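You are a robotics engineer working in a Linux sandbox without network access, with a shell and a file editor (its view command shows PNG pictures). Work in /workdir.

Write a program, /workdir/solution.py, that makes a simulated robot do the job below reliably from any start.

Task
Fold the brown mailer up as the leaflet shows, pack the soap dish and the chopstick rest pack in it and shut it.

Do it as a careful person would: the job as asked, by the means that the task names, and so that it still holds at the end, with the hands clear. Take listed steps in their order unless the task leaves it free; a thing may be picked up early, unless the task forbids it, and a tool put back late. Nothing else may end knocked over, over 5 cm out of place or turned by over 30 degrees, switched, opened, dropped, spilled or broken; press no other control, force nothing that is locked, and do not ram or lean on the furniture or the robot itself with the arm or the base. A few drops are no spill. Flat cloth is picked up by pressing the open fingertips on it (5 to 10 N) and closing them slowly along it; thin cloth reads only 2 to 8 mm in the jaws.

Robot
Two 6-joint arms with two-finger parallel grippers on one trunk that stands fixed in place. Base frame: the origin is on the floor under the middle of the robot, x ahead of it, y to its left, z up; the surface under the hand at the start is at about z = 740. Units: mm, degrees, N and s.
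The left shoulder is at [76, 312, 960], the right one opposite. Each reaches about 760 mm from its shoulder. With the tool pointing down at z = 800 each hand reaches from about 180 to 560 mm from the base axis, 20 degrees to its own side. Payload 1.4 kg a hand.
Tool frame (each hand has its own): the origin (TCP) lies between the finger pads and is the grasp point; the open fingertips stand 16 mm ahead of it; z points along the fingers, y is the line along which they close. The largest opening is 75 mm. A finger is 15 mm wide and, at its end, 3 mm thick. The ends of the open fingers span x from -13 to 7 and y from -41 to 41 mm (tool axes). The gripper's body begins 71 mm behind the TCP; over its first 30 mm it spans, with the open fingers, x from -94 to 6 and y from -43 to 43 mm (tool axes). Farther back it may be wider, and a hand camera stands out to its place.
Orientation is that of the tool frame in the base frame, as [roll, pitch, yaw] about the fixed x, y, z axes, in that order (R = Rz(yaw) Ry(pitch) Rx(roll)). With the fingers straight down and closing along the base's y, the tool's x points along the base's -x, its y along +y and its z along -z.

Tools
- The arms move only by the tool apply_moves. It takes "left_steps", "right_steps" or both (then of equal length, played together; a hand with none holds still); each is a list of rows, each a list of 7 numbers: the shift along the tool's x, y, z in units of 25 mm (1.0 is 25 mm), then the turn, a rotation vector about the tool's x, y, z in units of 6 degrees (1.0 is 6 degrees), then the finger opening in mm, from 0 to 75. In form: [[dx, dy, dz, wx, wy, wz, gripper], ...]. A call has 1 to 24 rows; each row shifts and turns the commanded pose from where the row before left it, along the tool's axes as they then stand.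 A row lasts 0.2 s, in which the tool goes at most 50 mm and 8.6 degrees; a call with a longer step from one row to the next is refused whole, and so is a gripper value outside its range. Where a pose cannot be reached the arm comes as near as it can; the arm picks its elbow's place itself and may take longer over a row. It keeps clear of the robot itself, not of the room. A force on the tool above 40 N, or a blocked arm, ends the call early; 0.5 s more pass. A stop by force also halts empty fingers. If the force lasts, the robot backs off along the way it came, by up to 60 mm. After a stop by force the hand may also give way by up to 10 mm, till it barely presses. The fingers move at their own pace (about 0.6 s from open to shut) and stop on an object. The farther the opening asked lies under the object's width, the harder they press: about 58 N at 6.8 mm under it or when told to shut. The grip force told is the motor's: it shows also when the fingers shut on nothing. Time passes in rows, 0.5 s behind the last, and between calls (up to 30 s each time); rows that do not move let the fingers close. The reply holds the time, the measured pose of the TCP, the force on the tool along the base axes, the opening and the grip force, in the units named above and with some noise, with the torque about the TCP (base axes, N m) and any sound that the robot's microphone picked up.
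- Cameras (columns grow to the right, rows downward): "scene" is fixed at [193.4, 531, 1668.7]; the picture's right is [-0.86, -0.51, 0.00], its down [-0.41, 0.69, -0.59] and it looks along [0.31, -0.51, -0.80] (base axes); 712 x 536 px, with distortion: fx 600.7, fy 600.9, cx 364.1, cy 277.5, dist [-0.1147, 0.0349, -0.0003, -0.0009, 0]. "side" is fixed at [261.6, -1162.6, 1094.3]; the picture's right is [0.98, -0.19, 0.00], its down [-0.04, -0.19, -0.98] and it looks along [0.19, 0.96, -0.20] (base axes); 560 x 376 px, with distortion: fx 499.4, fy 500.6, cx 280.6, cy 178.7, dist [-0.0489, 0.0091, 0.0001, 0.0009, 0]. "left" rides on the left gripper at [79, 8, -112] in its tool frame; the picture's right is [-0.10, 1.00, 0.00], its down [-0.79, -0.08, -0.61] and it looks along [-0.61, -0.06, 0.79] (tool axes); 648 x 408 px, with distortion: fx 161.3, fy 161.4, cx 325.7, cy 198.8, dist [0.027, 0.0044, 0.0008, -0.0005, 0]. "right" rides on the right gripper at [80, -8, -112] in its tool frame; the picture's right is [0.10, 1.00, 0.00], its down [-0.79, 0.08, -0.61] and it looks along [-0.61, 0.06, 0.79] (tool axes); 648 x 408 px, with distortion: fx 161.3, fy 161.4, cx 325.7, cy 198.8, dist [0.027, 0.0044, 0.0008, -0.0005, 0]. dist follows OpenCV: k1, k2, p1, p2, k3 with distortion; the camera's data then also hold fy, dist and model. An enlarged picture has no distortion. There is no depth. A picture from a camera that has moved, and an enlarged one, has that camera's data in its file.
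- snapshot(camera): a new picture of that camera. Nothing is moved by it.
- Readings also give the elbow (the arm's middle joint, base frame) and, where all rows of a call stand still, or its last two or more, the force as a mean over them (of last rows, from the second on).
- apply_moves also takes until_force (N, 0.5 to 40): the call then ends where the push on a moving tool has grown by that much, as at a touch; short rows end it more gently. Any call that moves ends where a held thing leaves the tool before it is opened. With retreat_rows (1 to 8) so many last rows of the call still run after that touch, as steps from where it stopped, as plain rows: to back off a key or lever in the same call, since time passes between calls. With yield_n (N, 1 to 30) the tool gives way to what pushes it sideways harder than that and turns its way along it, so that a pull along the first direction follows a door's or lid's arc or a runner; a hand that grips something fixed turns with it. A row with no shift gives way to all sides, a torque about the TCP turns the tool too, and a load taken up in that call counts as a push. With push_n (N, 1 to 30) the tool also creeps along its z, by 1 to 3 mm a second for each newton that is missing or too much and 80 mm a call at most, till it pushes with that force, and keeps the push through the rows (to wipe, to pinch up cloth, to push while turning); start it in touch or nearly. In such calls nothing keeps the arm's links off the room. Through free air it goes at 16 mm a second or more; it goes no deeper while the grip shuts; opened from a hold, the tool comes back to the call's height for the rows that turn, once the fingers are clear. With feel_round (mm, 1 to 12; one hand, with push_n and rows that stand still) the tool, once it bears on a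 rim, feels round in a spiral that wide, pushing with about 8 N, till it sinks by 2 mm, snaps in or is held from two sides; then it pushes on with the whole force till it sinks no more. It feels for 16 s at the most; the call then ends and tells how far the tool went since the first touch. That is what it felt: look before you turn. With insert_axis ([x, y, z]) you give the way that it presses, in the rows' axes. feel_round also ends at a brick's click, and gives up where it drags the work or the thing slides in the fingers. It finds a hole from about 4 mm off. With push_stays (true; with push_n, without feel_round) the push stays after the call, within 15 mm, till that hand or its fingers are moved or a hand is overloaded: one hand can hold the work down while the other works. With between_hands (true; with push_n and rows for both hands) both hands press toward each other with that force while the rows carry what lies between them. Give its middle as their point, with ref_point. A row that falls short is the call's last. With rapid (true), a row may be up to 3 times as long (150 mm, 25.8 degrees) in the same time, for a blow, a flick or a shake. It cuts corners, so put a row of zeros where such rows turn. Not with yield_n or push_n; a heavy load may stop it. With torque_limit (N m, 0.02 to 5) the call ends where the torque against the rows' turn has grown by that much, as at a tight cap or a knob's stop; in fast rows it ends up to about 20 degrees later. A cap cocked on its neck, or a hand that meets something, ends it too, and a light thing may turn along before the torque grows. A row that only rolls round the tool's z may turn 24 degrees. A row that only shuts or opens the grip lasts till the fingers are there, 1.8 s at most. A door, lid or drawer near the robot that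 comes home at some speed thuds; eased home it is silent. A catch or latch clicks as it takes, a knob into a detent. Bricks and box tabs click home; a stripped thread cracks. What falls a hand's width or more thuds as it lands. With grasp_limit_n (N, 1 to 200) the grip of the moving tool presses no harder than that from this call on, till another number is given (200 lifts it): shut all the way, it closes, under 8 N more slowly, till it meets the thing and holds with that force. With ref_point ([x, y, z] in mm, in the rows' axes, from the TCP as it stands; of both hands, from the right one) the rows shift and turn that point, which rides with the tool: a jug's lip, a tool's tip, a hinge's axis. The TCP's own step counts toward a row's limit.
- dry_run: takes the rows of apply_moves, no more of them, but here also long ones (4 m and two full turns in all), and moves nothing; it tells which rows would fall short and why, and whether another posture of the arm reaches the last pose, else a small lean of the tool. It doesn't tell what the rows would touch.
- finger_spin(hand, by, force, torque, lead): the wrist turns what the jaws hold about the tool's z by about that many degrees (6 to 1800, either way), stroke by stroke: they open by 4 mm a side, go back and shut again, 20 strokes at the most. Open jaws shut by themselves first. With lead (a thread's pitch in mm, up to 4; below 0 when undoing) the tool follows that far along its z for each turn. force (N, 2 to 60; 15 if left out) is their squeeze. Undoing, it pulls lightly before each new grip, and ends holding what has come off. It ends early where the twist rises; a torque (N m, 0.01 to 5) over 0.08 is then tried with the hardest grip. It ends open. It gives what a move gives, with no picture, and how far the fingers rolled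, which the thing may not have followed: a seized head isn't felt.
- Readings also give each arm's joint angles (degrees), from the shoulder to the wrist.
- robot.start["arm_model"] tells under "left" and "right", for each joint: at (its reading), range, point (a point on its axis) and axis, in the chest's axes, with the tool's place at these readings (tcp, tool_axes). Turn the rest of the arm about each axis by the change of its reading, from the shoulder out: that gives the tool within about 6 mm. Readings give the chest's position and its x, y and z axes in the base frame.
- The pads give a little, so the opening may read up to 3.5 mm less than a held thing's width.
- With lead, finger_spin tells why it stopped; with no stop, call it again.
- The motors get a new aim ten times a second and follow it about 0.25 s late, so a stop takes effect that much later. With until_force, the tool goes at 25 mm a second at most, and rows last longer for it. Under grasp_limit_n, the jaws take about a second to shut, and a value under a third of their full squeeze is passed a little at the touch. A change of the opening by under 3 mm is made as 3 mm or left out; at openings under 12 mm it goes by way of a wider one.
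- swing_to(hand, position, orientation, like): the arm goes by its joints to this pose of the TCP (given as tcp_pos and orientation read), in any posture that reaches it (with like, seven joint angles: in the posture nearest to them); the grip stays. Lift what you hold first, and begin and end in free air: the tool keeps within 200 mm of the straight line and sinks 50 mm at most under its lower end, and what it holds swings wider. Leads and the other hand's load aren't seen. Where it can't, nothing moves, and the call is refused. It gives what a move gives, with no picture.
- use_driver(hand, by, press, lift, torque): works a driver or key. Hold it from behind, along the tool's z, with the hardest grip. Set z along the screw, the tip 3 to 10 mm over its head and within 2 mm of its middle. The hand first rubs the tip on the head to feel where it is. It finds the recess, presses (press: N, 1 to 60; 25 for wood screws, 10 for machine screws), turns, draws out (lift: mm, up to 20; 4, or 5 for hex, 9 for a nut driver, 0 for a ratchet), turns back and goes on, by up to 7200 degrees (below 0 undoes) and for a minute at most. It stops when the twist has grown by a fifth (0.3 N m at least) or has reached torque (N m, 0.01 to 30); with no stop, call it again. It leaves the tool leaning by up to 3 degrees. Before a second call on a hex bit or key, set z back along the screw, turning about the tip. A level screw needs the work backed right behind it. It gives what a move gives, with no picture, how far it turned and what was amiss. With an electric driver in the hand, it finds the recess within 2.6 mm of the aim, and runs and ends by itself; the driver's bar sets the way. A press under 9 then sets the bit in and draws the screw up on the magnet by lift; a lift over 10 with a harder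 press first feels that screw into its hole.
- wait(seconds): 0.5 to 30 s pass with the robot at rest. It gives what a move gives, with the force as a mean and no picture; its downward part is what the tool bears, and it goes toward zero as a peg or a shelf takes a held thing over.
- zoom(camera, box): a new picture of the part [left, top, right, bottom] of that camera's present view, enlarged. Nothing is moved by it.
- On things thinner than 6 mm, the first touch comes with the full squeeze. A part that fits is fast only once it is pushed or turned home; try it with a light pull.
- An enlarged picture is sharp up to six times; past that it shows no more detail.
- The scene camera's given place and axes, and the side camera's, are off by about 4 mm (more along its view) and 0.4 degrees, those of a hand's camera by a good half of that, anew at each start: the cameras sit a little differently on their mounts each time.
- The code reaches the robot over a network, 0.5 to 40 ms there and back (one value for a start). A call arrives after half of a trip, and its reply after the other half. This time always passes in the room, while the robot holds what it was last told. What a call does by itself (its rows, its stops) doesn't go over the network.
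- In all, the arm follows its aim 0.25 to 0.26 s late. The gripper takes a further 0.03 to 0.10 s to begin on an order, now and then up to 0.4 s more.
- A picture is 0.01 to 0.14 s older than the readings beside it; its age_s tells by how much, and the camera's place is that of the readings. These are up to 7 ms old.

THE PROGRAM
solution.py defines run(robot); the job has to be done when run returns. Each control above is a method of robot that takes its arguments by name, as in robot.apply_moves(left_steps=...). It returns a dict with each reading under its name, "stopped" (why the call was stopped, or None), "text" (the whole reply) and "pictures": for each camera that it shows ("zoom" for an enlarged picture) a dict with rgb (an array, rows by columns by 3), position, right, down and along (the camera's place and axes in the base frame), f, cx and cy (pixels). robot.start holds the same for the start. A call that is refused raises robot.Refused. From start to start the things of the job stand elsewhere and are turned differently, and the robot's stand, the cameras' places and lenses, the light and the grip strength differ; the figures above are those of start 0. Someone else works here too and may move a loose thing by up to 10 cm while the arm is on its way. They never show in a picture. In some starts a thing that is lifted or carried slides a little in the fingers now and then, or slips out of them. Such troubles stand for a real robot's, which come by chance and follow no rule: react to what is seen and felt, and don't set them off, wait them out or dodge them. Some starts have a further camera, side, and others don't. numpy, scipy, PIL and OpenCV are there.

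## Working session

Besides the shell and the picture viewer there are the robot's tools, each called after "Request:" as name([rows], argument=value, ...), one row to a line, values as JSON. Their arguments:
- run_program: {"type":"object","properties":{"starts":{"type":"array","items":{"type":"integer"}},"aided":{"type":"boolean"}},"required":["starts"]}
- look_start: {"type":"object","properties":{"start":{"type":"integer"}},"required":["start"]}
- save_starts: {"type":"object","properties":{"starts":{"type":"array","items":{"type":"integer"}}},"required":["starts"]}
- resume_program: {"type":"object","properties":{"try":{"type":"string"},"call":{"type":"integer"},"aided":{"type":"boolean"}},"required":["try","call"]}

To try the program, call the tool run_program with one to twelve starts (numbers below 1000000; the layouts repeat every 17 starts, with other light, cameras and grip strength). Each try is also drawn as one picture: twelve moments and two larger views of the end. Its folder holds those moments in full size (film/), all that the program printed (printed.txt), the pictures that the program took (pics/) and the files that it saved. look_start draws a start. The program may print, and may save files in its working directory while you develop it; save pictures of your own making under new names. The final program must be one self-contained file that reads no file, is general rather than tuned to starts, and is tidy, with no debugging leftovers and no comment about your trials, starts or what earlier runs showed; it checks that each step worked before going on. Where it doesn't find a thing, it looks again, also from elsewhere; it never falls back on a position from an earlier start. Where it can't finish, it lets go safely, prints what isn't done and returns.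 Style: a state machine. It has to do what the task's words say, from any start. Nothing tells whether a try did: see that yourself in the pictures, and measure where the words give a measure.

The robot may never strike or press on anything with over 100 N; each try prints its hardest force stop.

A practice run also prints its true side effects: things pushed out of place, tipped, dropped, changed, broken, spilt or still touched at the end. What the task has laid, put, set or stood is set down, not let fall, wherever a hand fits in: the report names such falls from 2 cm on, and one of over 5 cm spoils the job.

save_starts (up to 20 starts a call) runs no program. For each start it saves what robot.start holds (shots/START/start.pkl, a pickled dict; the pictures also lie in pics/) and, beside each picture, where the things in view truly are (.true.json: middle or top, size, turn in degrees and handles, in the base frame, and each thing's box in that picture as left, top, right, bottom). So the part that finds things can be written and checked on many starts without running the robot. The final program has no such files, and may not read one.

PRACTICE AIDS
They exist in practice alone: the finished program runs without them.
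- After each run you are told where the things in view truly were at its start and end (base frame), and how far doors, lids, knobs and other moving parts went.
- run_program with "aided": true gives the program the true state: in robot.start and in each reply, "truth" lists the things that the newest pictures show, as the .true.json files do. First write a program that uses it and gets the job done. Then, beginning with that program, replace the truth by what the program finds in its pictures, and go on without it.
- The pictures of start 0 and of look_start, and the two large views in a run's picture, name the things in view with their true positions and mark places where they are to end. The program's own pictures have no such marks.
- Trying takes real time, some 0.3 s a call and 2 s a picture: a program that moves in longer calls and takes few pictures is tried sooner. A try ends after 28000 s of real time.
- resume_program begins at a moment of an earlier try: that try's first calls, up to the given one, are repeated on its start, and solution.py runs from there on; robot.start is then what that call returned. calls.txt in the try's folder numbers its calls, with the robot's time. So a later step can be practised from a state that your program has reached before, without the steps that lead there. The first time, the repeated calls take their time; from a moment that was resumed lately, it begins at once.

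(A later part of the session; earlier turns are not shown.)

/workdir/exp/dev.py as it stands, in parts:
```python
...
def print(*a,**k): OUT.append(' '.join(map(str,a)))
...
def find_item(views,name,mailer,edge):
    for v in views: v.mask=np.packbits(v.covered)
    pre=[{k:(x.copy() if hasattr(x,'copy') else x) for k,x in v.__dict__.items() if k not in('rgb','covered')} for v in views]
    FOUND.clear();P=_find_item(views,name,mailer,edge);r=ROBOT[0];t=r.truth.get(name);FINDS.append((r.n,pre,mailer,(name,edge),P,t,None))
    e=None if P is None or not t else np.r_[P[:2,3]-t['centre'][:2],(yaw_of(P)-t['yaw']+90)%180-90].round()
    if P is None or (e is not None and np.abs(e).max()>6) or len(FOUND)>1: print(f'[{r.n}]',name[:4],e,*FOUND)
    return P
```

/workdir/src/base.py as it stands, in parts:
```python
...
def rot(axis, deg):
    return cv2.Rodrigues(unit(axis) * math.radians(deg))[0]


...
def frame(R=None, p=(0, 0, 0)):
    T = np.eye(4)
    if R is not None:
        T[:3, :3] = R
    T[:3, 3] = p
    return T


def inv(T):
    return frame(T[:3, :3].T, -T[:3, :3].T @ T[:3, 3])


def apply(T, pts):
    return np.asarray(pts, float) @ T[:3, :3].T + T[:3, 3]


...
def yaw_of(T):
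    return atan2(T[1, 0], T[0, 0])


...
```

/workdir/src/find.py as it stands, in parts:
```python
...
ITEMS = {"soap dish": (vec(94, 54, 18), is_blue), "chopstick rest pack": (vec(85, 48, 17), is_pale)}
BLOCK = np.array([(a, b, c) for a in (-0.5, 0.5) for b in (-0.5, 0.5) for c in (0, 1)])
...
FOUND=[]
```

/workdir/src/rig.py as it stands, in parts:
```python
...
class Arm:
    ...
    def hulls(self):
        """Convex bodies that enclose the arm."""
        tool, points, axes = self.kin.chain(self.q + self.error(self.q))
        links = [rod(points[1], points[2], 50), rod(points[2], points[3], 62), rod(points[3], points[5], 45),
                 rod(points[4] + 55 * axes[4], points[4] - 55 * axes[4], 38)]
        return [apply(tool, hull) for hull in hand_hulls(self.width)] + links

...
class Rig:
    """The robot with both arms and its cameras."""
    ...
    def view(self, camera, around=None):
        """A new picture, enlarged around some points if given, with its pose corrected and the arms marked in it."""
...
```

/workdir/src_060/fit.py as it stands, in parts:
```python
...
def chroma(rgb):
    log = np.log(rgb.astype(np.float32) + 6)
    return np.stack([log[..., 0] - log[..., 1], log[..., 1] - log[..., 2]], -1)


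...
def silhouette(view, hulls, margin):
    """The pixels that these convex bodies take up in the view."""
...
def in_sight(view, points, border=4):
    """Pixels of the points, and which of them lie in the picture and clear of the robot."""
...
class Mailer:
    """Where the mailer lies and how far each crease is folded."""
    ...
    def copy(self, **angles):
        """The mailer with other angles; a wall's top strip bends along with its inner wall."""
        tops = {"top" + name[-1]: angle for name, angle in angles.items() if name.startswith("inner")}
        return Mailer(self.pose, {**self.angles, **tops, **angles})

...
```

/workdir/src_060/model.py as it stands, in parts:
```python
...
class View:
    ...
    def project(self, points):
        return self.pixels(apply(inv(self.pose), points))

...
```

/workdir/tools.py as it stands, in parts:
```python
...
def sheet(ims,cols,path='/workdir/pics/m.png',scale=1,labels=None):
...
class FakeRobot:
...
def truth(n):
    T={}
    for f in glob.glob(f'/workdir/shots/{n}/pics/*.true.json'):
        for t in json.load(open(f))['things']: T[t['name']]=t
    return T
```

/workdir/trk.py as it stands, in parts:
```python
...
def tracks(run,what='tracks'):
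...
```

```bash
cd /workdir && cat src/job.py | tail -n +251
```

```text
        tag, pusher, holder = self.side
        if "outer" + tag in self.fast:
            return "seat_side"
        self.rig.heard = ""
        self.hold_and_push(holder, pusher, lambda: (self.pin_beside(holder, tag), self.roll(pusher, tag, True)), squeeze)
        if "click" not in self.rig.heard:
            self.look_at_side((90, 180), (50, 102))
            return "square_walls" if self.mailer.angles["outer" + tag] < 70 else "roll_side"
        self.fast.update({name + tag: 90.0 for name in ("outer", "top", "inner", "front_ear", "back_ear")})
        return "seat_side"

    def press_side(self, arm, tag, force, tilt):
        """A path on which closed fingers press on top of a double side wall."""
        def path(crease, lean, way):
            top = frame(crease.hand(tilt, lean, way), crease.at(90, 64, -4.5))
            return [Aim(shifted(top, -25 * top[:3, 2]), 0), Aim(shifted(top, 6 * Z)), *[Aim(top, force=-force * Z, pace=4)] * 6]

        return self.easiest(arm, path, Crease(self.mailer, "outer" + tag, -4), (10,))

    def seat_side(self):
        """Press the double wall down until its tabs are home."""
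        tag, arm, other = self.side
        self.park(other)
        aims = self.approach(lambda: {arm: self.press_side(arm, tag, 22, 0)})[arm]
        self.rig.move({arm: aims[:2]})
        self.rig.settle(arm)
        self.rig.move({arm: aims[2:] + aims[:1]})
        self.look()
        self.locked += tag
        return "lift_side" if len(self.locked) < 2 else "pack"

    def pack(self):
        """Set the items down side by side in the mailer, clear of where the wings and the tuck flap go."""
        def ways(arm, item):
            slot = self.mailer.pose @ frame(rot(Z, 90), (middle, 0, CARD))
            hold = frame(attitude(0, 24), (-4, 0, 5))
            for way in (0, 180):
                take, put = item @ frame(rot(Z, way)) @ hold, slot @ hold
                near = blend(take, put, max(0.0, 1 - 150 / np.linalg.norm((put - take)[:3, 3])))
                low = [] if np.allclose(near, take) else [shifted(take, 25 * Z), shifted(near, 25 * Z)]
                yield abs(yaw_of(take @ inv(put))) / 10, [take, *low, shifted(near, 85 * Z), shifted(put, 85 * Z), shifted(put, 6 * slot[:3, 0])]

        def packed(place, size):
            u, v, _ = apply(place, BLOCK * size).T
            return np.abs(u).max() < 78 and abs(u.mean()) > 20 and -47 < v.min() and v.max() < 65

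        places = {name: inv(self.mailer.pose) @ self.locate(name) for name in ITEMS}
        for name, other in itertools.permutations(sorted(ITEMS, key=lambda name: np.linalg.norm(places[name][:2, 3]))):
            if not packed(places[name], ITEMS[name][0]):
                own, beside = places[name][0, 3], places[other][0, 3]
                inside = panel_at(places[other][:2, 3]) == 0
                middle = -math.copysign(np.clip(66 - abs(beside), 33, 44), beside) if inside else math.copysign(33, own)
                arm = self.transfer(name, ways)
                overhead = self.mailer.pose @ frame(attitude(90 + 90 * arm.side, 8), (-25 * arm.side, 0, 120))
                self.rig.move({arm: arm.route(overhead, 0, 120)})
                self.look()
                return "pack"
        self.packed = True
        return "fold_wings"

    def at_tuck(self, arm, lid, tuck, press=0.0, bend=0.0, close=0.0):
        """An aim that holds the tuck flap at these angles, pressing along the lid and with these moments on flap and lid."""
        fold, tilt = Crease(self.mailer.copy(lid=lid), "tuck", 15 * arm.side), np.clip(lid + tuck, 20, 82)
        R = Crease(self.mailer, "back").hand(tilt, 24, -arm.side)
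        force = (close - bend) / LID * fold.up - press * fold.out
        return Aim(frame(R, fold.at(tuck, 37)), 0, force, bend * fold.axis - np.cross(37 * fold.ray(tuck), force), 8)

    def pinch_tuck(self, arm, press):
        """A path on which the jaws take the tuck flap from above; its first two aims, reversed, let go again."""
        lid, tuck = self.mailer.angles["lid"], self.mailer.angles["tuck"]
        hold, bent = self.at_tuck(arm, lid, tuck).pose, max(tuck, 16 - lid)
        return [Aim(shifted(hold, 36 * Crease(self.mailer, "tuck").ray(tuck)), 36), Aim(hold, 36, pace=10),
                *[self.at_tuck(arm, lid, bent)] * 5, self.at_tuck(arm, lid, bent, press, min(8 * (bent - tuck), 190))]

    def fold_wings(self):
        """Push each wing in until it nearly touches the lid, so that it stays square."""
        def sweep():
            def aim(angle, load):
                R = side.hand(-56, np.interp(angle, (30, 130), (4, 28)), -pusher.side)
                return Aim(frame(R, wing.at(angle, 38, np.interp(angle, (0, 60), (12, 5)))), 0, 3 * load * wing.ray(angle + 90), pace=12)

            side, wing, rest = Crease(self.mailer, "outer" + tag), Crease(self.mailer, name, 176), self.mailer.angles[name]
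            first, last = aim(rest - 20, 0), aim(60, 0)
            return [Aim(shifted(first.pose, 45 * side.out + 25 * Z), 0), first, *(aim(a, 1) for a in np.linspace(rest + 10, 160, 12)),
                    *[aim(160, 1)] * 12, aim(130, 0.5), aim(95, 0), last, Aim(shifted(last.pose, 50 * side.out + 25 * Z))]

        for tag, pusher, holder in (("R", self.right, self.left), ("L", self.left, self.right)):
            name = "wing" + tag
            if self.mailer.angles[name] < 84:
                self.park(*self.arms)
                self.hold_and_push(holder, pusher, lambda: (self.pinch_tuck(holder, 7), sweep()))
                self.look({name: 90}, **{name: 20}, lid=5, tuck=5)
                return "fold_wings"
        return "fold_tuck"

    def fold_tuck(self):
        """Bend the tuck flap over, and lead the lid past the upright."""
        def plan():
            lid, tuck = self.mailer.angles["lid"], self.mailer.angles["tuck"]
            leading = [self.at_tuck(arm, a, 82 - a, 2, 3.7 * (30 - a), min(8 * (a + 22), 190)) for a in range(-15, 31, 15)]
            free = self.at_tuck(arm, 5, 52)
            return {arm: [*self.pinch_tuck(arm, 4),
                          *(self.at_tuck(arm, *angles, 4, 190) for angles in np.linspace((lid, max(tuck + 15, 25 - lid)), (-24, 106), 10)),
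                          *[self.at_tuck(arm, -24, 106, 4, 190)] * 5, *leading, free, *[Aim(free.pose, 36)] * 3,
                          Aim(shifted(free.pose, -45 * free.pose[:3, 2]), pace=15)]}

        if self.mailer.angles["tuck"] > 42 and self.mailer.angles["lid"] > -5:
            return "shut_lid"
        arm = self.right
        self.park(self.left)
        self.rig.move(self.approach(plan))
        self.look(dict(lid=5, tuck=50), lid=10, tuck=10)
        return "fold_tuck"

    def shut_lid(self):
        """With one finger on the tuck flap, lower the lid and lead the flap in behind the front wall; the other finger follows up."""
        def on_tuck(lid, tuck, gap=0.0):
            return Crease(self.mailer.copy(lid=lid), "tuck").at(tuck, 36, 3 + gap)

        def leading(lid, tuck, gap=0.0):
            back, fold = Crease(self.mailer, "back"), Crease(self.mailer.copy(lid=lid), "tuck")
            push = min(3.6 * (tuck - rest["tuck"]), 180) / 36
            drag = (min(7 * (lid - rest["lid"]), 170) - push * (36 + LID * cos(tuck))) / (LID * sin(tuck))
            R = back.hand(np.interp(lid + tuck, (60, 120, 170), (20, 10, 32)), 18, -pusher.side)
            width = np.interp(tuck, (80, 115), (70, 52))
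            return Aim(pad_at(R, on_tuck(lid, tuck, gap), width, back.out), width, push * fold.ray(tuck + 90) + drag * fold.ray(tuck), pace=6)

        def following(lid, near, force):
            back, far = Crease(self.mailer, "back"), Crease(self.mailer, "lid").at(lid, LID - 42, 3)
            R = back.hand(atan2((far - near)[2], (far - near) @ back.out), 18, -pusher.side)
            return Aim(frame(R, (far + near) / 2), np.linalg.norm(far - near), force, pace=4)

        def plan():
            rest.update(self.mailer.angles)
            lid, tuck = rest["lid"], rest["tuck"]
            return {holder: self.press_side(holder, "L", 14, -32),
                    pusher: [leading(lid, tuck, 26), leading(lid, tuck, 8),
                             *(leading(a, t) for a, t in np.linspace((lid, tuck), (max(lid, 24), tuck + 22), 4)),
                             *(leading(max(lid, 42), t) for t in np.linspace(tuck + 24, 118, 10))]}

        holder, pusher, rest = self.left, self.right, {}
        if self.mailer.angles["lid"] > 66:
            return "press_lid"
        paths = self.approach(plan, 150)
        self.rig.move({arm: path[:2] for arm, path in paths.items()})
        self.rig.settle(*self.arms)
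        self.rig.move({arm: path[2:] for arm, path in paths.items()})
        for tuck in (118, 126, 134):
            self.rig.move({pusher: [leading(48, tuck)]})
            self.rig.settle(pusher)
            self.look(dict(lid=50, tuck=tuck - 6), dict(lid=50, tuck=70), lid=5, tuck=8)
            if apply(inv(self.mailer.pose), self.mailer.point("tuck", 0, 283.5))[1] > -50:
                break
        else:
            raise Trouble("the tuck flap does not clear the front wall")
        clear, down = Crease(self.mailer, "front").at(90, 70, 10), [leading(a, tuck) for a in (54, 60, 65, 69)]
        self.rig.move({pusher: [*down, following(71, on_tuck(69, tuck - 4), down[-1].force),
                                following(78, clear, -4 * Z), following(90, clear, -7 * Z)]})
        self.rig.move({pusher: [Aim(shifted(pusher.aim.pose, 70 * Z), pace=12)], holder: paths[holder][1::-1]})
        self.look_at_lid()
        return "fold_tuck"

    def look_at_lid(self):
        self.park(*self.arms)
        self.look(dict(lid=88, tuck=91), dict(lid=45, tuck=50), lid=6, tuck=5)

    def press_lid(self):
        """Press the lid home if it still stands proud."""
        def press(crease, lean, way):
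            hinge = Crease(self.mailer, "lid")
            above, home = (frame(crease.hand(0, lean, way), hinge.at(a, 90, 3)) for a in (self.mailer.angles["lid"] - 20, 91))
            return [Aim(above, 0), *[Aim(home, force=-8 * Z, pace=6)] * 8, Aim(above)]

        if self.mailer.angles["lid"] > 88:
            return None
        self.rig.move(self.approach(lambda: {self.right: self.easiest(self.right, press, Crease(self.mailer, "outerR"), (15,))}))
        self.look_at_lid()
        return "fold_tuck"

    def recover(self):
        """Let go, find the mailer anew, and take the job up where it stands."""
        self.let_go()
        if self.mailer is None:
            return "survey"
        for _ in self.lookouts():
            with contextlib.suppress(Trouble):
                self.look(**dict.fromkeys(FOLDS, 15))
                break
        else:
            raise Trouble("the mailer is not to be seen")
        if self.mailer.angles["back"] < 45:
            return "clear_table"
        return "fold_tuck" if self.packed and self.mailer.angles["lid"] > 12 else "turn_box"


def run(robot):
    job, state, visits = Job(robot), "survey", collections.Counter()
    while state and visits[state] < (8 if state == "recover" else 20):
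        visits[state] += 1
        try:
            state = getattr(job, state)()
        except (Trouble, robot.Refused) as trouble:
            print(f"{state}: {trouble}")
            state = "recover"
    if state is None:
        print("The mailer is folded, packed and shut.")
        return
    with contextlib.suppress(Trouble, robot.Refused):
        job.let_go()
    steps = ("folding the mailer", "packing the items", "shutting the lid")
    print("Not done: " + ", ".join(steps[(len(job.locked) == 2) + job.packed:]))
```

```bash
cd /workdir && cat exp/dev.py mk.py trk.py p lg.py at.py sub.py t4.py
```

```text
import time, pickle, os, traceback, builtins, base64, zlib
np.set_printoptions(suppress=True,precision=1,linewidth=200)
OUT=[]
def print(*a,**k): OUT.append(' '.join(map(str,a)))
class Counter:
    def __init__(s,robot,n=0): s._r=robot; s.n=n; s.start=robot.start; s.Refused=robot.Refused; s.truth={}; s.log=[]; s.t=0
    def __getattr__(s,name):
        f=getattr(s._r,name)
        def call(**kw):
            s.n+=1
            r=f(**kw)
            s.t=r.get('time',s.t)
            if name=='apply_moves': s.truth={}
            for t in r.get('truth') or []: s.truth[t['name']]=t
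            s.log.append((s.n,name,kw,{k:v for k,v in r.items() if k!='pictures'}))
            for line in r['text'].split('\n'):
                if name=='apply_moves' and not line.startswith(('left_','right_','chest','time','stops so','left joints','right joints')): print('   !',s.n,line.replace('; the commanded pose is now the measured one','').replace(' (the readings are from after the stop)','')[:130])
            return r
        return call
SHORT={'front wall':'front','back wall':'back','lid':'lid','tuck flap':'tuck'}
for a,b in (('right','R'),('left','L')):
    for c,d in (('front ear','front_ear'),('back ear','back_ear'),('outer wall','outer'),('wall top','top'),('inner wall','inner'),('lid wing','wing')): SHORT[a+' '+c]=d+b
def true_angles(robot): return {SHORT[k[13:]]:t['now'] for k,t in sorted(robot.truth.items()) if 'now' in t}
def nm(k): return k.replace('front_ear','fe').replace('back_ear','be')
LAST={}
def tr(robot):
    m=robot.truth.get('brown mailer');A=true_angles(robot)
    s=(f"box {m['centre'][0]:.0f},{m['centre'][1]:.0f},{m['yaw']:.0f}"+(f" tilt{m['tilt']} " if m['tilt'] else ' ') if m else '')+' '.join(f"{nm(k)}={a:.0f}" for k,a in A.items() if abs(a-LAST.get(k,0))>1.5)
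    LAST.update({k:a for k,a in A.items() if abs(a-LAST.get(k,0))>1.5});return s
def s1(rig,a,tag=''):
    print(f'[{rig.robot.n}] {tag}',f"{a.hand[0]} e{a.tip[:3,3]-a.aim.pose[:3,3]} F{a.force.round()} w{a.width:.0f}",tr(rig.robot))
def peek(job,tag='',arms=(),p=None,size=90,cams=None):
    if 'DRY' in globals(): return
    p=job.mailer.pose[:3,3]+40*Z if p is None else p
    for c in cams or list(job.rig.fixed)[-1:]: job.rig.view(c,p+size*np.vstack([np.eye(3),-np.eye(3)])) if c not in HANDS else job.rig.view(c)
    for a in arms: s1(job.rig,a,tag)
    if not arms: print(f'[{job.rig.robot.n}] {tag}',tr(job.rig.robot))
class Pk(pickle.Pickler):
    def persistent_id(s,o): return 'robot' if isinstance(o,Counter) else o.__name__ if isinstance(o,type) and globals().get(o.__name__) is o and o is not Rotation else None
def dump(o,path):
    with open(path,'wb') as f: Pk(f).dump(o)
def undump(data,robot=None):
    import io
    u=pickle.Unpickler(io.BytesIO(data));u.persistent_load=lambda k:robot if k=='robot' else globals()[k];return u.load()
def checkpoint(job,state=None):
    if 'DRY' in globals(): return
    for v in job.rig.fixed.values(): v.rgb=v.covered=None
    dump((job,state,LAST),f'cp{job.rig.robot.n}.pkl');print(f'=={state} {job.rig.robot.n}')
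def restore(robot):
    job,state,last=undump(zlib.decompress(base64.b64decode(STATE)),robot);LAST.update(last);robot.n=STATE_N;job.__dict__.setdefault("fast",{});[a.__dict__.setdefault("obstacles",facing_points(job.mailer.frames(),GRID_PANEL,GRID,Z*2000)[0]) for a in job.arms];return job,state
_look,_track=Worker.look,track
QS=[]
def track(views,guess,unsure,fast):
    for v in views: v.mask=np.packbits(v.covered)
    pre=[{k:(x.copy() if hasattr(x,'copy') else x) for k,x in v.__dict__.items() if k not in('rgb','covered')} for v in views]
    f=_track(views,guess,unsure,fast);r=ROBOT[0];QS.append(f'{f.quality:.2f}'[1:])
    TRACKS.append((r.n,pre,guess,unsure,f,true_angles(r),r.truth.get('brown mailer')))
    return f
BAD=['']
def look(s,*o,**unsure):
    QS.clear();out=_look(s,*o,**unsure);f=s.mailer;r=ROBOT[0];A=true_angles(r);m=r.truth.get('brown mailer')
    bad=[f'{nm(k)}:{f.angles[k]:.0f}/{a:.0f}' for k,a in A.items() if not k.startswith(('top','inner')) and abs(f.angles[k]-a)>4]
    bad+=[f'knee{t}:{x:.0f}/{y:.0f}' for t in 'RL' if 'top'+t in A and 'inner'+t in A for x,y in [(f.knee(t),A['top'+t]+A['inner'+t])] if abs(x-y)>6]
    if m and (np.linalg.norm(f.pose[:2,3]-m['centre'][:2])>8 or abs(wrap(f.yaw-m['yaw']))>2): bad.append(f'pose{f.pose[:2,3]}{f.yaw:.0f}')
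    t=tr(r) if A else f'{f.pose[:2,3].round()} {f.yaw:.0f} '+' '.join(f'{nm(k)}={f.angles[k]:.0f}' for k in unsure)
    key=[b.split(':')[0][:4] for b in bad]
    if unsure or (bad and key!=BAD[0]) or f.quality<.6 or '=' in t: print(f'[{r.n}] q{"".join(QS)}',t,'BAD '+' '.join(bad) if bad else '')
    BAD[0]=key
    return out
Worker.look=look
ROBOT=[];TRACKS=[]
def play(job,state,until=None):
    last=None;visits=collections.Counter()
    for _ in range(STEPS):
        if state!=last: checkpoint(job,state)
        if state in (None,until) or visits[state]>=(4 if state=='recover' else 12): break
        visits[state]+=1
        try: last,state=state,getattr(job,state)()
        except (Trouble,job.rig.robot.Refused) as e:
            print('TROUBLE',job.rig.robot.n,str(e)[:70],*[f'{f.name}:{f.lineno}' for f in traceback.extract_tb(e.__traceback__)][1:3]);last,state=state,'recover'
    else: checkpoint(job,state)
def run(robot):
    robot=Counter(robot);ROBOT.append(robot);t=time.time()
    try: main(robot)
    except Exception as e: print('EXC',repr(e)[:150],[(f.name,f.lineno) for f in traceback.extract_tb(e.__traceback__)][2:])
    pickle.dump(robot.log,open('log.pkl','wb'));dump(TRACKS,'tracks.pkl');dump(FINDS,'finds.pkl')
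    open('out.txt','w').write('\n'.join(OUT)+'\n'); builtins.print('real',round(time.time()-t),OUT[-1][:100])
_send=Rig.send
def send(s,rows,squeeze):
    n=min([TRACE[f.name] for f in traceback.extract_stack() if f.name in TRACE]+[99])
    if n==99 or any(f.name in('approach','settle','park') for f in traceback.extract_stack()): return _send(s,rows,squeeze)
    for i in range(0,max(map(len,rows.values())),n):
        k=_send(s,{h:r[i:i+n] for h,r in rows.items()},squeeze)
        for c in s.fixed: s.robot.zoom(camera=c,box=[100,60,500,360] if c=='side' else [150,100,560,420])
        t=tr(s.robot);a=s.arms[list(rows)[-1]]
        if '=' in t or 'tilt' in t: print(f' {s.robot.n}',f"e{(a.tip[:3,3]-s.trace_aims[a.hand][min(i+n,len(s.trace_aims[a.hand]))-1].pose[:3,3]).round()}F{a.force.round()}w{a.width:.0f}".replace('.',''),t.split(' ',2)[-1])
        if k<n: break
    return i+k
_row=Arm.row;ROWAIMS={}
def row(s,aim): ROWAIMS.setdefault(s.hand,[]).append(aim);return _row(s,aim)
def send2(s,rows,squeeze):
    s.trace_aims=dict(ROWAIMS);ROWAIMS.clear();return send(s,rows,squeeze)
Arm.row=row;Rig.send=send2
_find_item=find_item;FINDS=[]
def find_item(views,name,mailer,edge):
    for v in views: v.mask=np.packbits(v.covered)
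    pre=[{k:(x.copy() if hasattr(x,'copy') else x) for k,x in v.__dict__.items() if k not in('rgb','covered')} for v in views]
    FOUND.clear();P=_find_item(views,name,mailer,edge);r=ROBOT[0];t=r.truth.get(name);FINDS.append((r.n,pre,mailer,(name,edge),P,t,None))
    e=None if P is None or not t else np.r_[P[:2,3]-t['centre'][:2],(yaw_of(P)-t['yaw']+90)%180-90].round()
    if P is None or (e is not None and np.abs(e).max()>6) or len(FOUND)>1: print(f'[{r.n}]',name[:4],e,*FOUND)
    return P
import sys,base64,glob,zlib
s=''.join(open(f'src/{n}.py').read() for n in ('base','model','fit','rig','find','work','job'))+open('exp/dev.py').read()+open(f'exp/{sys.argv[1]}.py').read()
if len(sys.argv)>2:
    f=glob.glob(f'runs/{sys.argv[2]}*/cp{sys.argv[3]}.pkl')[0]
    s+=f"\nSTATE={base64.b64encode(zlib.compress(open(f,'rb').read()))!r}\nSTATE_N={sys.argv[-1]}\n"
import os;s+=f"FROM,UNTIL={os.environ.get('FROM')!r},{os.environ.get('UNTIL')!r}\n"
s+=f"TRACE={ {k.split(':')[0]:int(k.split(':')[1]) for k in os.environ.get('TRACE','').split(',') if k} }\n"
s+=f"STEPS={os.environ.get('STEPS',90)}\n"
compile(s,'s','exec');open('solution.py','w').write(s)
"""offline access to recorded tracks"""
from tools import *
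import io,os
exec(open('src/work.py').read());exec(open('src/job.py').read())
def undump(path):
    u=pickle.Unpickler(open(path,'rb'));u.persistent_load=lambda k:None if k=='robot' else globals()[k];return u.load()
def tracks(run,what='tracks'):
    d=glob.glob(f'runs/{run}*')[0];T=undump(d+f'/{what}.pkl');log=pickle.load(open(d+'/log.pkl','rb'))
    calls=[n for n,name,*_ in log if name in('zoom','snapshot')]
    fs=sorted(glob.glob(d+'/pics/*.png'),key=lambda f:int(f.split('/')[-1].split('_')[0]))[-len(calls):];F=dict(zip(calls,fs))
    for n,pre,guess,unsure,f,A,box in T:
        def views(n=n,pre=pre):
            out=[]
            for k,p in enumerate(pre):
                v=object.__new__(View);v.__dict__.update(copy.deepcopy(p));v.file=F[n-len(pre)+1+k];v.rgb=np.ascontiguousarray(cv2.imread(v.file)[...,::-1])
                v.covered=np.unpackbits(v.mask)[:v.rgb[...,0].size].reshape(v.rgb.shape[:2])>0;out.append(v)
            return out
        yield n,views,guess,unsure,f,A,box
#!/usr/bin/env python3
import sys,glob,re
ds=sorted(glob.glob('runs/*'));k=sys.argv[1] if len(sys.argv)>1 else ds[-1][5:8]
for d in glob.glob(f'runs/{k}*'):
    s=open(d+'/out.txt').read();s=re.sub(r' +',' ',s).replace('[ ','[').replace('array','')
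    s=re.sub(r'==\w+ (\d+)\n(?===\w+ \1\n)','',s);s=re.sub(r'(==\w+ \d+)\n',r'\1 ',s).replace('box ','').replace(' \n','\n')
    print('##',d[5:]);print(s.strip())
#!/usr/bin/env python3
import sys,glob,pickle,numpy as np
from scipy.spatial.transform import Rotation as Ro
np.set_printoptions(suppress=True,precision=0)
d=sorted(glob.glob('runs/*'))[-1] if sys.argv[1]=='last' else glob.glob(f'runs/{sys.argv[1]}*')[0]
for n,name,kw,r in pickle.load(open(d+'/log.pkl','rb')):
    if name=='apply_moves' and int(sys.argv[2])<=n<=int(sys.argv[3]):
        print(n,*[f"{h[0]}{len(kw.get(h+'_steps',[]))} {np.array(r[h+'_tcp_pos'])+Ro.from_euler('xyz',r[h+'_orientation'],degrees=True).apply([0,0,16])-(0,0,740)} F{np.array(r[h+'_ft_force'])} w{r[h+'_grip_width']:.0f} g{r[h+'_grasp_force']:.0f}".replace('.','') for h in('left','right')])
#!/usr/bin/env python3
"""at.py run cols scale [x0,y0,x1,y1] n n n ... : pictures by my call numbers"""
import sys,glob,pickle,cv2
from tools import sheet
a=sys.argv[1:];d=sorted(glob.glob('runs/*'))[-1] if a[0]=='last' else glob.glob(f'runs/{a[0]}*')[0]
calls=[n for n,name,*_ in pickle.load(open(d+'/log.pkl','rb')) if name in('zoom','snapshot')]
F=dict(zip(calls,sorted(glob.glob(d+'/pics/*.png'),key=lambda f:int(f.split('/')[-1].split('_')[0]))[-len(calls):]))
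box=None;ims=[];L=[]
for x in a[3:]:
    if ',' in x: box=eval(x);continue
    i=cv2.imread(F[int(x)])[...,::-1];ims.append(i[box[1]:box[3],box[0]:box[2]] if box else i);L.append(x)
sheet(ims,int(a[1]),scale=float(a[2]),labels=L)
def sub(f,a,b):
    s=open(f).read();assert s.count(a)==1,(f,a,s.count(a));open(f,'w').write(s.replace(a,b))
def between(f,a,b,new):
    s=open(f).read();i=s.index(a);j=s.index(b,i+1) if b else len(s);open(f,'w').write(s[:i]+new+s[j:])
from tools import *
for n in range(17):
    rig=Rig(FakeRobot(n));T=truth(n)
    V=[rig.view(c) for c in ('scene','left','right')]
    m=find_blank(V)
    for v in V: learn_card(v,m)
    m=fit_mailer(V,m,[15,15,.01,.01,.01,5],{})
    e,f=find_margins(rig.view('scene'),m);s=f'{n} q{m.quality:.2f} {wrap(m.yaw-T["brown mailer"]["yaw"]):.0f} edge {e:.0f} far {f:.0f} +{f-e:.0f}'
    for name in ITEMS:
        P=find_item(V,name,m,e)
        s+=f' | None' if P is None else f' | {P[:2,3]-T[name]["centre"][:2]} {(yaw_of(P)-T[name]["yaw"]+90)%180-90:.0f}' if name in T else ' | ?'
    print(s[s.index("|"):],FOUND);FOUND.clear()
```

```bash
cd /workdir && cat tools.py exp/all.py; cat > t5.py <<'E'
from trk import *
import sys
for run in sys.argv[1:]:
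  for n,views,m,(name,edge),P,t,_ in tracks(run,'finds'):
    FOUND.clear();Q=find_item(views(),name,m,edge)
    e=None if Q is None or not t else np.r_[Q[:2,3]-t['centre'][:2],(yaw_of(Q)-t['yaw']+90)%180-90].round()
    print(run[-2:],n,name[:4],None if not t else np.round(t['centre']),e,*FOUND)
E
python3 t5.py 061_start3 061_start0 061_start15
```

```text
import time,sys,pickle,json,glob
exec(open('/workdir/src/base.py').read()); exec(open('/workdir/src/model.py').read())
exec(open('/workdir/src/fit.py').read())
exec(open('/workdir/src/rig.py').read());exec(open('/workdir/src/find.py').read())
np.set_printoptions(suppress=True,precision=1,linewidth=200)
def draw(view,B,angles,s=1,col=(255,0,255)):
    im=cv2.resize(view.rgb,None,fx=s,fy=s,interpolation=cv2.INTER_CUBIC)
    F=panel_frames(angles)
    for n,(par,pt,ax,ol) in PANELS.items():
      for o in [ol]+(SLOTS if n=='floor' else []):
        o=np.array([(u,v,CARD) for u,v in o]);o=np.vstack([np.linspace(a,b,12) for a,b in zip(o,np.roll(o,-1,0))])
        L=apply(inv(view.pose)@B@F[n],o);px=(view.pixels(L)+.5)*s-.5
        for a,b,za,zb in zip(px[:-1],px[1:],L[:-1,2],L[1:,2]):
            if min(za,zb)>5 and np.abs([a,b]).max()<4000: cv2.line(im,tuple((a*16).astype(int)),tuple((b*16).astype(int)),col,1,cv2.LINE_AA,4)
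    return im
def sheet(ims,cols,path='/workdir/pics/m.png',scale=1,labels=None):
    ims=[cv2.resize(i,None,fx=scale,fy=scale,interpolation=cv2.INTER_AREA) if scale!=1 else i.copy() for i in ims]
    h=max(i.shape[0] for i in ims);w=max(i.shape[1] for i in ims);rows=-(-len(ims)//cols)
    W=np.zeros((h*rows,w*cols,3),np.uint8)
    for k,i in enumerate(ims):
        if labels:
            cv2.putText(i,str(labels[k]),(3,14),0,.5,(0,0,0),3);cv2.putText(i,str(labels[k]),(3,14),0,.5,(255,255,0),1)
        W[k//cols*h:k//cols*h+i.shape[0],k%cols*w:k%cols*w+i.shape[1]]=i
    cv2.imwrite(path,W[...,::-1])
def read_pose(r,h):
    return frame(Rotation.from_euler('xyz',r[h+'_orientation'],degrees=True).as_matrix(),r[h+'_tcp_pos'])
class FakeRobot:
    def __init__(s,n): s.start=pickle.load(open(f'/workdir/shots/{n}/start.pkl','rb'))
    def snapshot(s,camera): return s.start
def truth(n):
    T={}
    for f in glob.glob(f'/workdir/shots/{n}/pics/*.true.json'):
        for t in json.load(open(f))['things']: T[t['name']]=t
    return T
def main(robot):
    job,state=restore(robot) if 'STATE' in globals() else (Job(robot),'survey')
    play(job,FROM or state,UNTIL)
t3 28 soap [352. 438. 749.] None 0.71 0.29/838
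t3 32 soap [352. 438. 749.] [-14.   5.   1.] 0.84 0.81/211
t3 35 chop [ 265. -170.  748.] None 0.41 0.24/331 0.40 0.32/209 0.40 0.25/205
t3 39 chop [ 265. -170.  748.] None 0.40 0.23/330 0.40 0.25/202 0.39 0.30/210
t3 43 chop [ 265. -170.  748.] None 0.43 0.30/195 0.42 0.27/191 0.41 0.13/189
t3 47 chop [ 265. -170.  748.] [-5.  6.  1.] 0.48 0.83/63
t3 50 chop [ 265. -170.  748.] [-5.  6.  2.] 0.47 0.82/63
t3 60 chop [ 265. -170.  748.] None 0.59 0.33/330 0.43 0.34/512 0.42 0.28/308
t3 65 chop [ 265. -170.  748.] None 0.41 0.25/205 0.40 0.24/334 0.40 0.30/212
t3 69 chop [ 265. -170.  748.] None 0.43 0.28/192 0.43 0.29/196 0.40 0.22/241
t3 73 chop [ 265. -170.  748.] [-3.  5.  1.] 0.51 0.83/63
t3 87 soap [352. 438. 749.] [-15.   4.   2.] 0.62 0.50/489
t3 90 chop [ 265. -170.  748.] None 0.53 0.41/233 0.51 0.41/64 0.45 0.26/131
t3 94 chop [ 265. -170.  748.] None 0.41 0.32/212 0.40 0.23/333 0.39 0.15/153
t3 98 chop [ 265. -170.  748.] None 0.43 0.29/194 0.42 0.28/190 0.42 0.12/186
t3 102 chop [ 265. -170.  748.] [-3.  5.  1.] 0.50 0.84/64
t3 105 chop [ 265. -170.  748.] [-4.  5.  1.] 0.51 0.84/64
t3 115 chop [ 265. -170.  748.] None 0.60 0.35/329 0.44 0.33/524 0.41 0.25/102
t3 120 chop [ 265. -170.  748.] None 0.43 0.26/204 0.41 0.31/213 0.41 0.24/333
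t3 124 chop [ 265. -170.  748.] None 0.44 0.28/190 0.42 0.30/194 0.40 0.22/239
t3 128 chop [ 265. -170.  748.] [-3.  5.  2.] 0.50 0.83/64
t3 142 soap [352. 438. 749.] [-15.   4.   1.] 0.63 0.52/489
t3 145 chop [ 265. -170.  748.] None 0.56 0.41/233 0.51 0.40/64 0.45 0.16/132
t3 149 chop [ 265. -170.  748.] None 0.41 0.23/333 0.40 0.31/212 0.39 0.24/207
t3 153 chop [ 265. -170.  748.] None 0.44 0.27/192 0.42 0.30/195 0.40 0.23/241
t3 157 chop [ 265. -170.  748.] [-4.  5.  2.] 0.53 0.83/65
t3 160 chop [ 265. -170.  748.] [-4.  5.  1.] 0.52 0.83/65
t3 170 chop [ 265. -170.  748.] None 0.60 0.31/328 0.44 0.33/519 0.42 0.28/298
t3 175 chop [ 265. -170.  748.] None 0.42 0.27/207 0.41 0.23/335 0.41 0.32/213
t3 179 chop [ 265. -170.  748.] None 0.44 0.24/235 0.44 0.28/190 0.43 0.30/195
t3 183 chop [ 265. -170.  748.] [-3.  5.  1.] 0.51 0.83/65
t3 197 soap [352. 438. 749.] [-15.   4.   1.] 0.63 0.52/490
t3 200 chop [ 265. -170.  748.] None 0.53 0.38/232 0.49 0.41/65 0.45 0.20/137
t3 204 chop [ 265. -170.  748.] None 0.41 0.23/334 0.40 0.32/211 0.39 0.14/155
t3 208 chop [ 265. -170.  748.] None 0.45 0.27/189 0.44 0.21/233 0.42 0.30/193
t3 212 chop [ 265. -170.  748.] [-3.  5.  2.] 0.52 0.83/65
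t3 215 chop [ 265. -170.  748.] [-3.  5.  1.] 0.52 0.82/65
t3 225 chop [ 265. -170.  748.] None 0.59 0.34/329 0.43 0.33/521 0.41 0.26/102
t3 230 chop [ 265. -170.  748.] None 0.41 0.23/336 0.41 0.24/240 0.41 0.30/213
t3 234 chop [ 265. -170.  748.] None 0.44 0.30/195 0.43 0.28/190 0.41 0.24/235
t3 238 chop [ 265. -170.  748.] [-3.  4.  2.] 0.52 0.84/64
t3 252 soap [352. 438. 749.] [-15.   4.   1.] 0.62 0.53/492
t3 255 chop [ 265. -170.  748.] None 0.51 0.39/232 0.51 0.41/64 0.43 0.25/131
t3 259 chop [ 265. -170.  748.] None 0.40 0.23/333 0.40 0.30/213 0.38 0.25/207
t3 263 chop [ 265. -170.  748.] None 0.43 0.31/195 0.43 0.28/192 0.43 0.24/230
t3 267 chop [ 265. -170.  748.] [-4.  5.  2.] 0.51 0.82/63
t3 270 chop [ 265. -170.  748.] [-4.  5.  3.] 0.50 0.83/63
t3 280 chop [ 265. -170.  748.] None 0.59 0.33/331 0.43 0.33/515 0.42 0.27/320
t3 285 chop [ 265. -170.  748.] None 0.40 0.24/333 0.40 0.30/211 0.39 0.24/207
t3 289 chop [ 265. -170.  748.] None 0.43 0.27/190 0.42 0.29/194 0.41 0.23/234
t3 293 chop [ 265. -170.  748.] [-3.  5.  2.] 0.53 0.83/66
t0 28 soap [617. 342. 749.] [0. 6. 1.] 0.78 0.63/359
t0 31 soap [617. 342. 749.] [0. 6. 1.] 0.78 0.62/359
t0 41 soap [617. 342. 749.] [-3.  9.  1.] 0.68 0.65/303
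t0 55 soap [382. 459. 749.] [-5.  7.  1.] 0.65 0.75/318
t0 58 chop [ 515. -277.  748.] None 0.59 0.29/329 0.37 0.42/146
t0 70 soap [382. 459. 749.] [-4.  5.  0.] 0.76 0.65/259
t0 73 chop [ 515. -277.  748.] [ 1.  8. -1.] 0.59 0.49/125
t0 76 chop [ 515. -277.  748.] [ 1.  7. -1.] 0.60 0.51/125
t0 84 chop [ 515. -277.  748.] [2. 3. 1.] 0.80 0.60/318
t0 99 soap [382. 459. 749.] [-4.  5.  1.] 0.76 0.76/188
t0 102 chop [ 380. -466.  748.] [1. 3. 1.] 0.71 0.60/397
t0 520 soap [382. 459. 749.] None
t0 524 soap [382. 459. 749.] None
t0 528 soap [382. 459. 749.] [-3.  8.  1.] 0.73 0.77/214
t0 531 chop [ 380. -466.  748.] [1. 2. 0.] 0.78 0.73/317
t0 534 chop [ 380. -466.  748.] [ 1.  2. -0.] 0.78 0.72/317
t0 543 chop [ 380. -466.  748.] [1. 5. 1.] 0.81 0.71/376
t0 563 soap [382. 459. 749.] [-4.  6.  1.] 0.76 0.76/188
t0 566 chop [420. -38. 751.] [2. 6. 0.] 0.74 0.84/270
t0 569 soap [382. 459. 749.] [-4.  6.  1.] 0.76 0.76/188
t0 578 soap [382. 459. 749.] [-1.  7.  1.] 0.68 0.62/307
t0 599 soap [421.  31. 752.] [-1.  0.  2.] 0.50 0.74/229
t0 602 chop [420. -38. 751.] [ 0. -0. -0.] 0.78 0.78/284
15 28 soap [432. 314. 749.] [-5. 10.  1.] 0.82 0.55/550
15 31 soap [432. 314. 749.] [-5.  9.  1.] 0.82 0.55/551
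15 40 soap [432. 314. 749.] [-5. 11.  2.] 0.79 0.60/492
15 53 soap [387. 454. 749.] [-8. 10.  2.] 0.70 0.77/353
15 56 chop [ 316. -324.  748.] None 0.57 0.40/269 0.55 0.43/182 0.46 0.19/622
15 60 chop [ 316. -324.  748.] None 0.46 0.29/350 0.44 0.32/209 0.40 0.27/197
15 64 chop [ 316. -324.  748.] [ 59. 790. -70.] 0.64 0.32/388 0.37 0.55/206
15 563 soap [387. 454. 749.] None
15 567 soap [387. 454. 749.] None 0.35 0.21/573
15 571 soap [387. 454. 749.] [-9. 12.  1.] 0.77 0.79/218
15 574 chop [ 316. -324.  748.] [ 59. 791. -70.] 0.64 0.32/380 0.36 0.56/199
15 577 soap [387. 454. 749.] [-9. 12.  1.] 0.78 0.78/218
15 586 soap [387. 454. 749.] [-6.  9.  1.] 0.66 0.65/308
15 621 soap [407.  23. 752.] None
15 625 soap [407.  23. 752.] [4. 6. 0.] 0.49 0.62/217
15 628 chop [ 316. -324.  748.] None 0.52 0.43/89 0.47 0.38/258 0.44 0.18/170
15 632 chop [ 316. -324.  748.] None 0.51 0.42/90 0.46 0.37/258 0.43 0.18/170
15 636 chop [ 316. -324.  748.] None 0.65 0.30/389
15 640 chop [ 316. -324.  748.] None 0.44 0.38/246 0.43 0.33/164 0.41 0.26/149
15 652 soap [407.  23. 752.] None
15 656 soap [407.  23. 752.] [-3.  8.  3.] 0.49 0.56/282
15 659 chop [ 316. -324.  748.] None 0.50 0.40/95 0.46 0.37/257 0.44 0.15/197
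15 663 chop [ 316. -324.  748.] None 0.50 0.40/94 0.46 0.37/257 0.44 0.15/193
15 667 chop [ 316. -324.  748.] None 0.64 0.30/381
15 671 chop [ 316. -324.  748.] None 0.43 0.38/250 0.43 0.32/164 0.41 0.26/149
15 683 soap [407.  23. 752.] None
15 687 soap [407.  23. 752.] None 0.50 0.41/401
15 691 soap [407.  23. 752.] None
15 695 soap [407.  23. 752.] [-1.  5.  1.] 0.50 0.81/240
15 698 chop [ 316. -324.  748.] None 0.43 0.33/161 0.43 0.38/250 0.41 0.27/164
15 702 chop [ 316. -324.  748.] None 0.50 0.41/94 0.45 0.36/258 0.43 0.31/96
15 706 chop [ 316. -324.  748.] None 0.64 0.32/385
15 710 chop [ 316. -324.  748.] None 0.43 0.31/164 0.43 0.42/248 0.41 0.26/149
15 722 soap [407.  23. 752.] None
15 726 soap [407.  23. 752.] [-2.  8. -1.] 0.48 0.53/299
15 729 chop [ 316. -324.  748.] None 0.50 0.44/90 0.48 0.39/257 0.43 0.32/96
15 733 chop [ 316. -324.  748.] None 0.49 0.39/94 0.47 0.38/257 0.42 0.31/96
15 737 chop [ 316. -324.  748.] None 0.64 0.31/384
15 741 chop [ 316. -324.  748.] None 0.45 0.39/250 0.43 0.33/162 0.41 0.26/149
```

```bash
cd /workdir && cat > t6.py <<'E'
from trk import *
import sys
ims=[];L=[]
for a in sys.argv[1:]:
  run,N=a.split(':')
  for n,views,m,(name,edge),P,t,_ in tracks(run,'finds'):
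    if n!=int(N): continue
    V=views();raw=[v.rgb.copy() for v in V];FOUND.clear();Q=find_item(V,name,m,edge)
    for v,r in zip(V,raw):
        c=v.project(np.array(t['centre'],float));loc=apply(inv(v.pose),t['centre'])
        if loc[2]<10 or not(0<c[0]<v.size[0] and 0<c[1]<v.size[1]): continue
        h=int(np.clip(110*v.f[0]/loc[2],30,200))
        def crop(im): return cv2.resize(cv2.getRectSubPix(im,(2*h,2*h),tuple(map(float,c))),(240,240),interpolation=cv2.INTER_CUBIC)
        th=np.dstack([v.thing*255,v.thing*255,v.covered*255]).astype(np.uint8)
        ims+=[crop(r),crop(th)];L+=[f'{N}{v.name}','']
sheet(ims,6,labels=L)
E
python3 t6.py 061_start3:28 061_start3:60 061_start15:56 061_start15:64 061_start0:58 061_start0:520
```

```text
(no output)
```

View /workdir/pics/m.png

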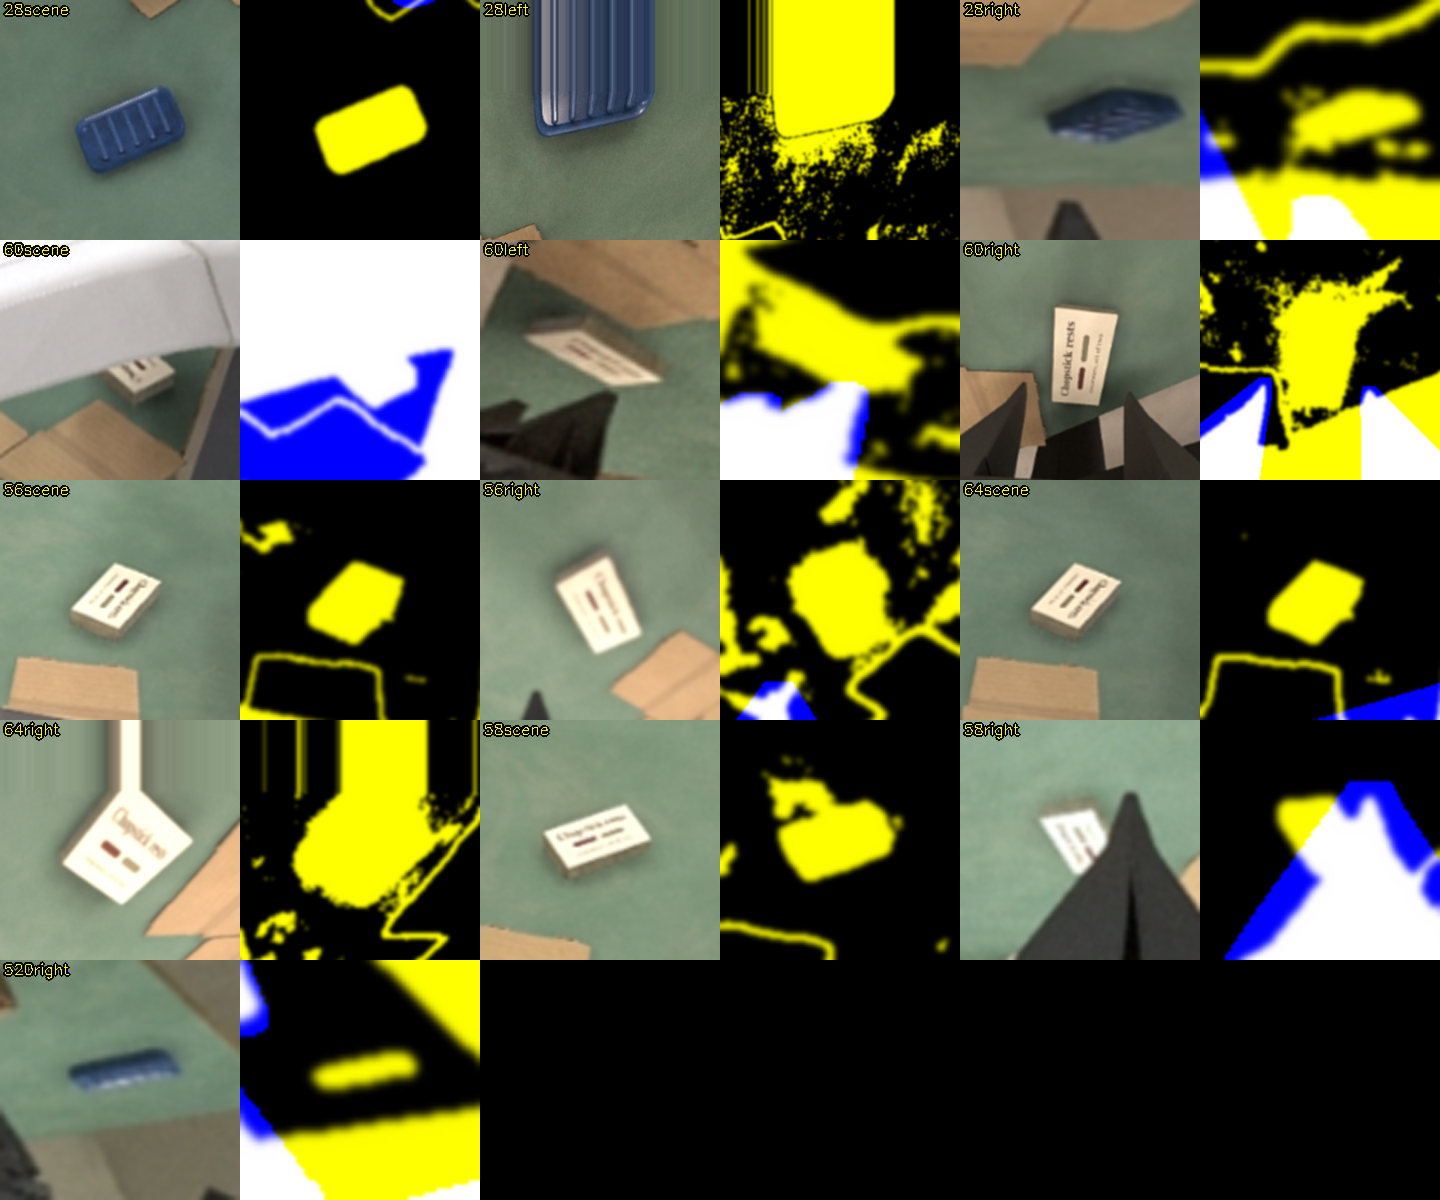

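```bash
cd /workdir && ls shots | tr '\n' ' '; cat > t7.py <<'E'
from tools import *
import os
R=[]
for n in sorted(map(int,os.listdir('shots'))):
    rig=Rig(FakeRobot(n));T=truth(n)
    for c in ('scene','left','right'):
        v=rig.view(c);s=cv2.GaussianBlur(v.rgb.astype(np.float32),(0,0),1);t=chroma(s)
        g=(t[...,0]<-0.03)&(t[...,1]>0.0)&(s.mean(2)>30)&~v.covered
        tab=np.median(s[g],0);row=[*chroma(tab),tab[1],*np.percentile(t[g][:,0],(5,95))]
        k=(t[...,0]>.1)&(t[...,1]>.15)&(s.mean(2)>60)
        m=Mailer(frame(rot(Z,T['brown mailer']['yaw']),(*T['brown mailer']['centre'][:2],740)))
        k&=silhouette(v,m.hulls(),0)
        card=np.median(s[k],0) if k.sum()>100 else np.full(3,np.nan);row+=[*chroma(card),card[2]/tab[2]]
        for name,(size,_) in ITEMS.items():
            col=np.full(3,np.nan)
            if name in T:
                P=frame(rot(Z,T[name]['yaw']),(*T[name]['centre'][:2],740));pts=apply(P,BLOCK*size)
                if in_sight(v,pts)[1].all():
                    a=s[silhouette(v,[pts],8 if c=='scene' else 14)]
                    f=a[:,2] if 'chop' in name else -chroma(a).sum(1)
                    N=silhouette(v,[pts],0).sum()
                    if N>250: col=np.median(a[np.argsort(-f)[:N//2]],0)
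            row+=[*chroma(col),col[2]/tab[2]]
        R.append(row)
R=np.array(R);np.set_printoptions(precision=2)
print('tab t0 t1 g p5 p95|card t0 t1 b|dish|pack')
for p in (0,5,50,95,100): print(p,np.nanpercentile(R,p,0))
R[:,[5,8,11]]-=R[:,[0]];R[:,[6,9,12]]-=R[:,[1]];R[:,[3,4]]-=R[:,[0]]
for p in (0,5,50,95,100): print(p,np.nanpercentile(R,p,0))
E
python3 t7.py
```

```text
0 1 10 11 12 13 14 15 16 2 3 4 5 6 7 8 9 tab t0 t1 g p5 p95|card t0 t1 b|dish|pack
0 [-0.22  0.09 80.16 -0.25 -0.16  0.12  0.23  0.81 -0.38 -0.41  0.66 -0.01  0.03  1.68]
5 [-0.21  0.12 84.67 -0.23 -0.14  0.13  0.26  0.87 -0.37 -0.41  0.73  0.    0.07  1.76]
50 [ -0.15   0.17 117.91  -0.18  -0.11   0.19   0.3    0.99  -0.29  -0.36   0.85   0.05   0.12   1.92]
95 [ -0.12   0.2  149.39  -0.13  -0.03   0.24   0.34   1.08  -0.21  -0.28   0.95   0.1    0.19   2.07]
100 [ -0.09   0.22 158.21  -0.11  -0.03   0.26   0.35   1.1   -0.19  -0.28   1.     0.11   0.2    2.14]
0 [-0.22  0.09 80.16 -0.04  0.03  0.32  0.11  0.81 -0.2  -0.57  0.66  0.12 -0.11  1.68]
5 [-0.21  0.12 84.67 -0.03  0.03  0.33  0.12  0.87 -0.2  -0.56  0.73  0.17 -0.1   1.76]
50 [ -0.15   0.17 117.91  -0.02   0.04   0.35   0.13   0.99  -0.14  -0.53   0.85   0.21  -0.03   1.92]
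95 [ -0.12   0.2  149.39  -0.02   0.17   0.36   0.14   1.08  -0.09  -0.46   0.95   0.23  -0.01   2.07]
100 [ -0.09   0.22 158.21  -0.02   0.19   0.37   0.16   1.1   -0.04  -0.45   1.     0.24  -0.01   2.14]
```

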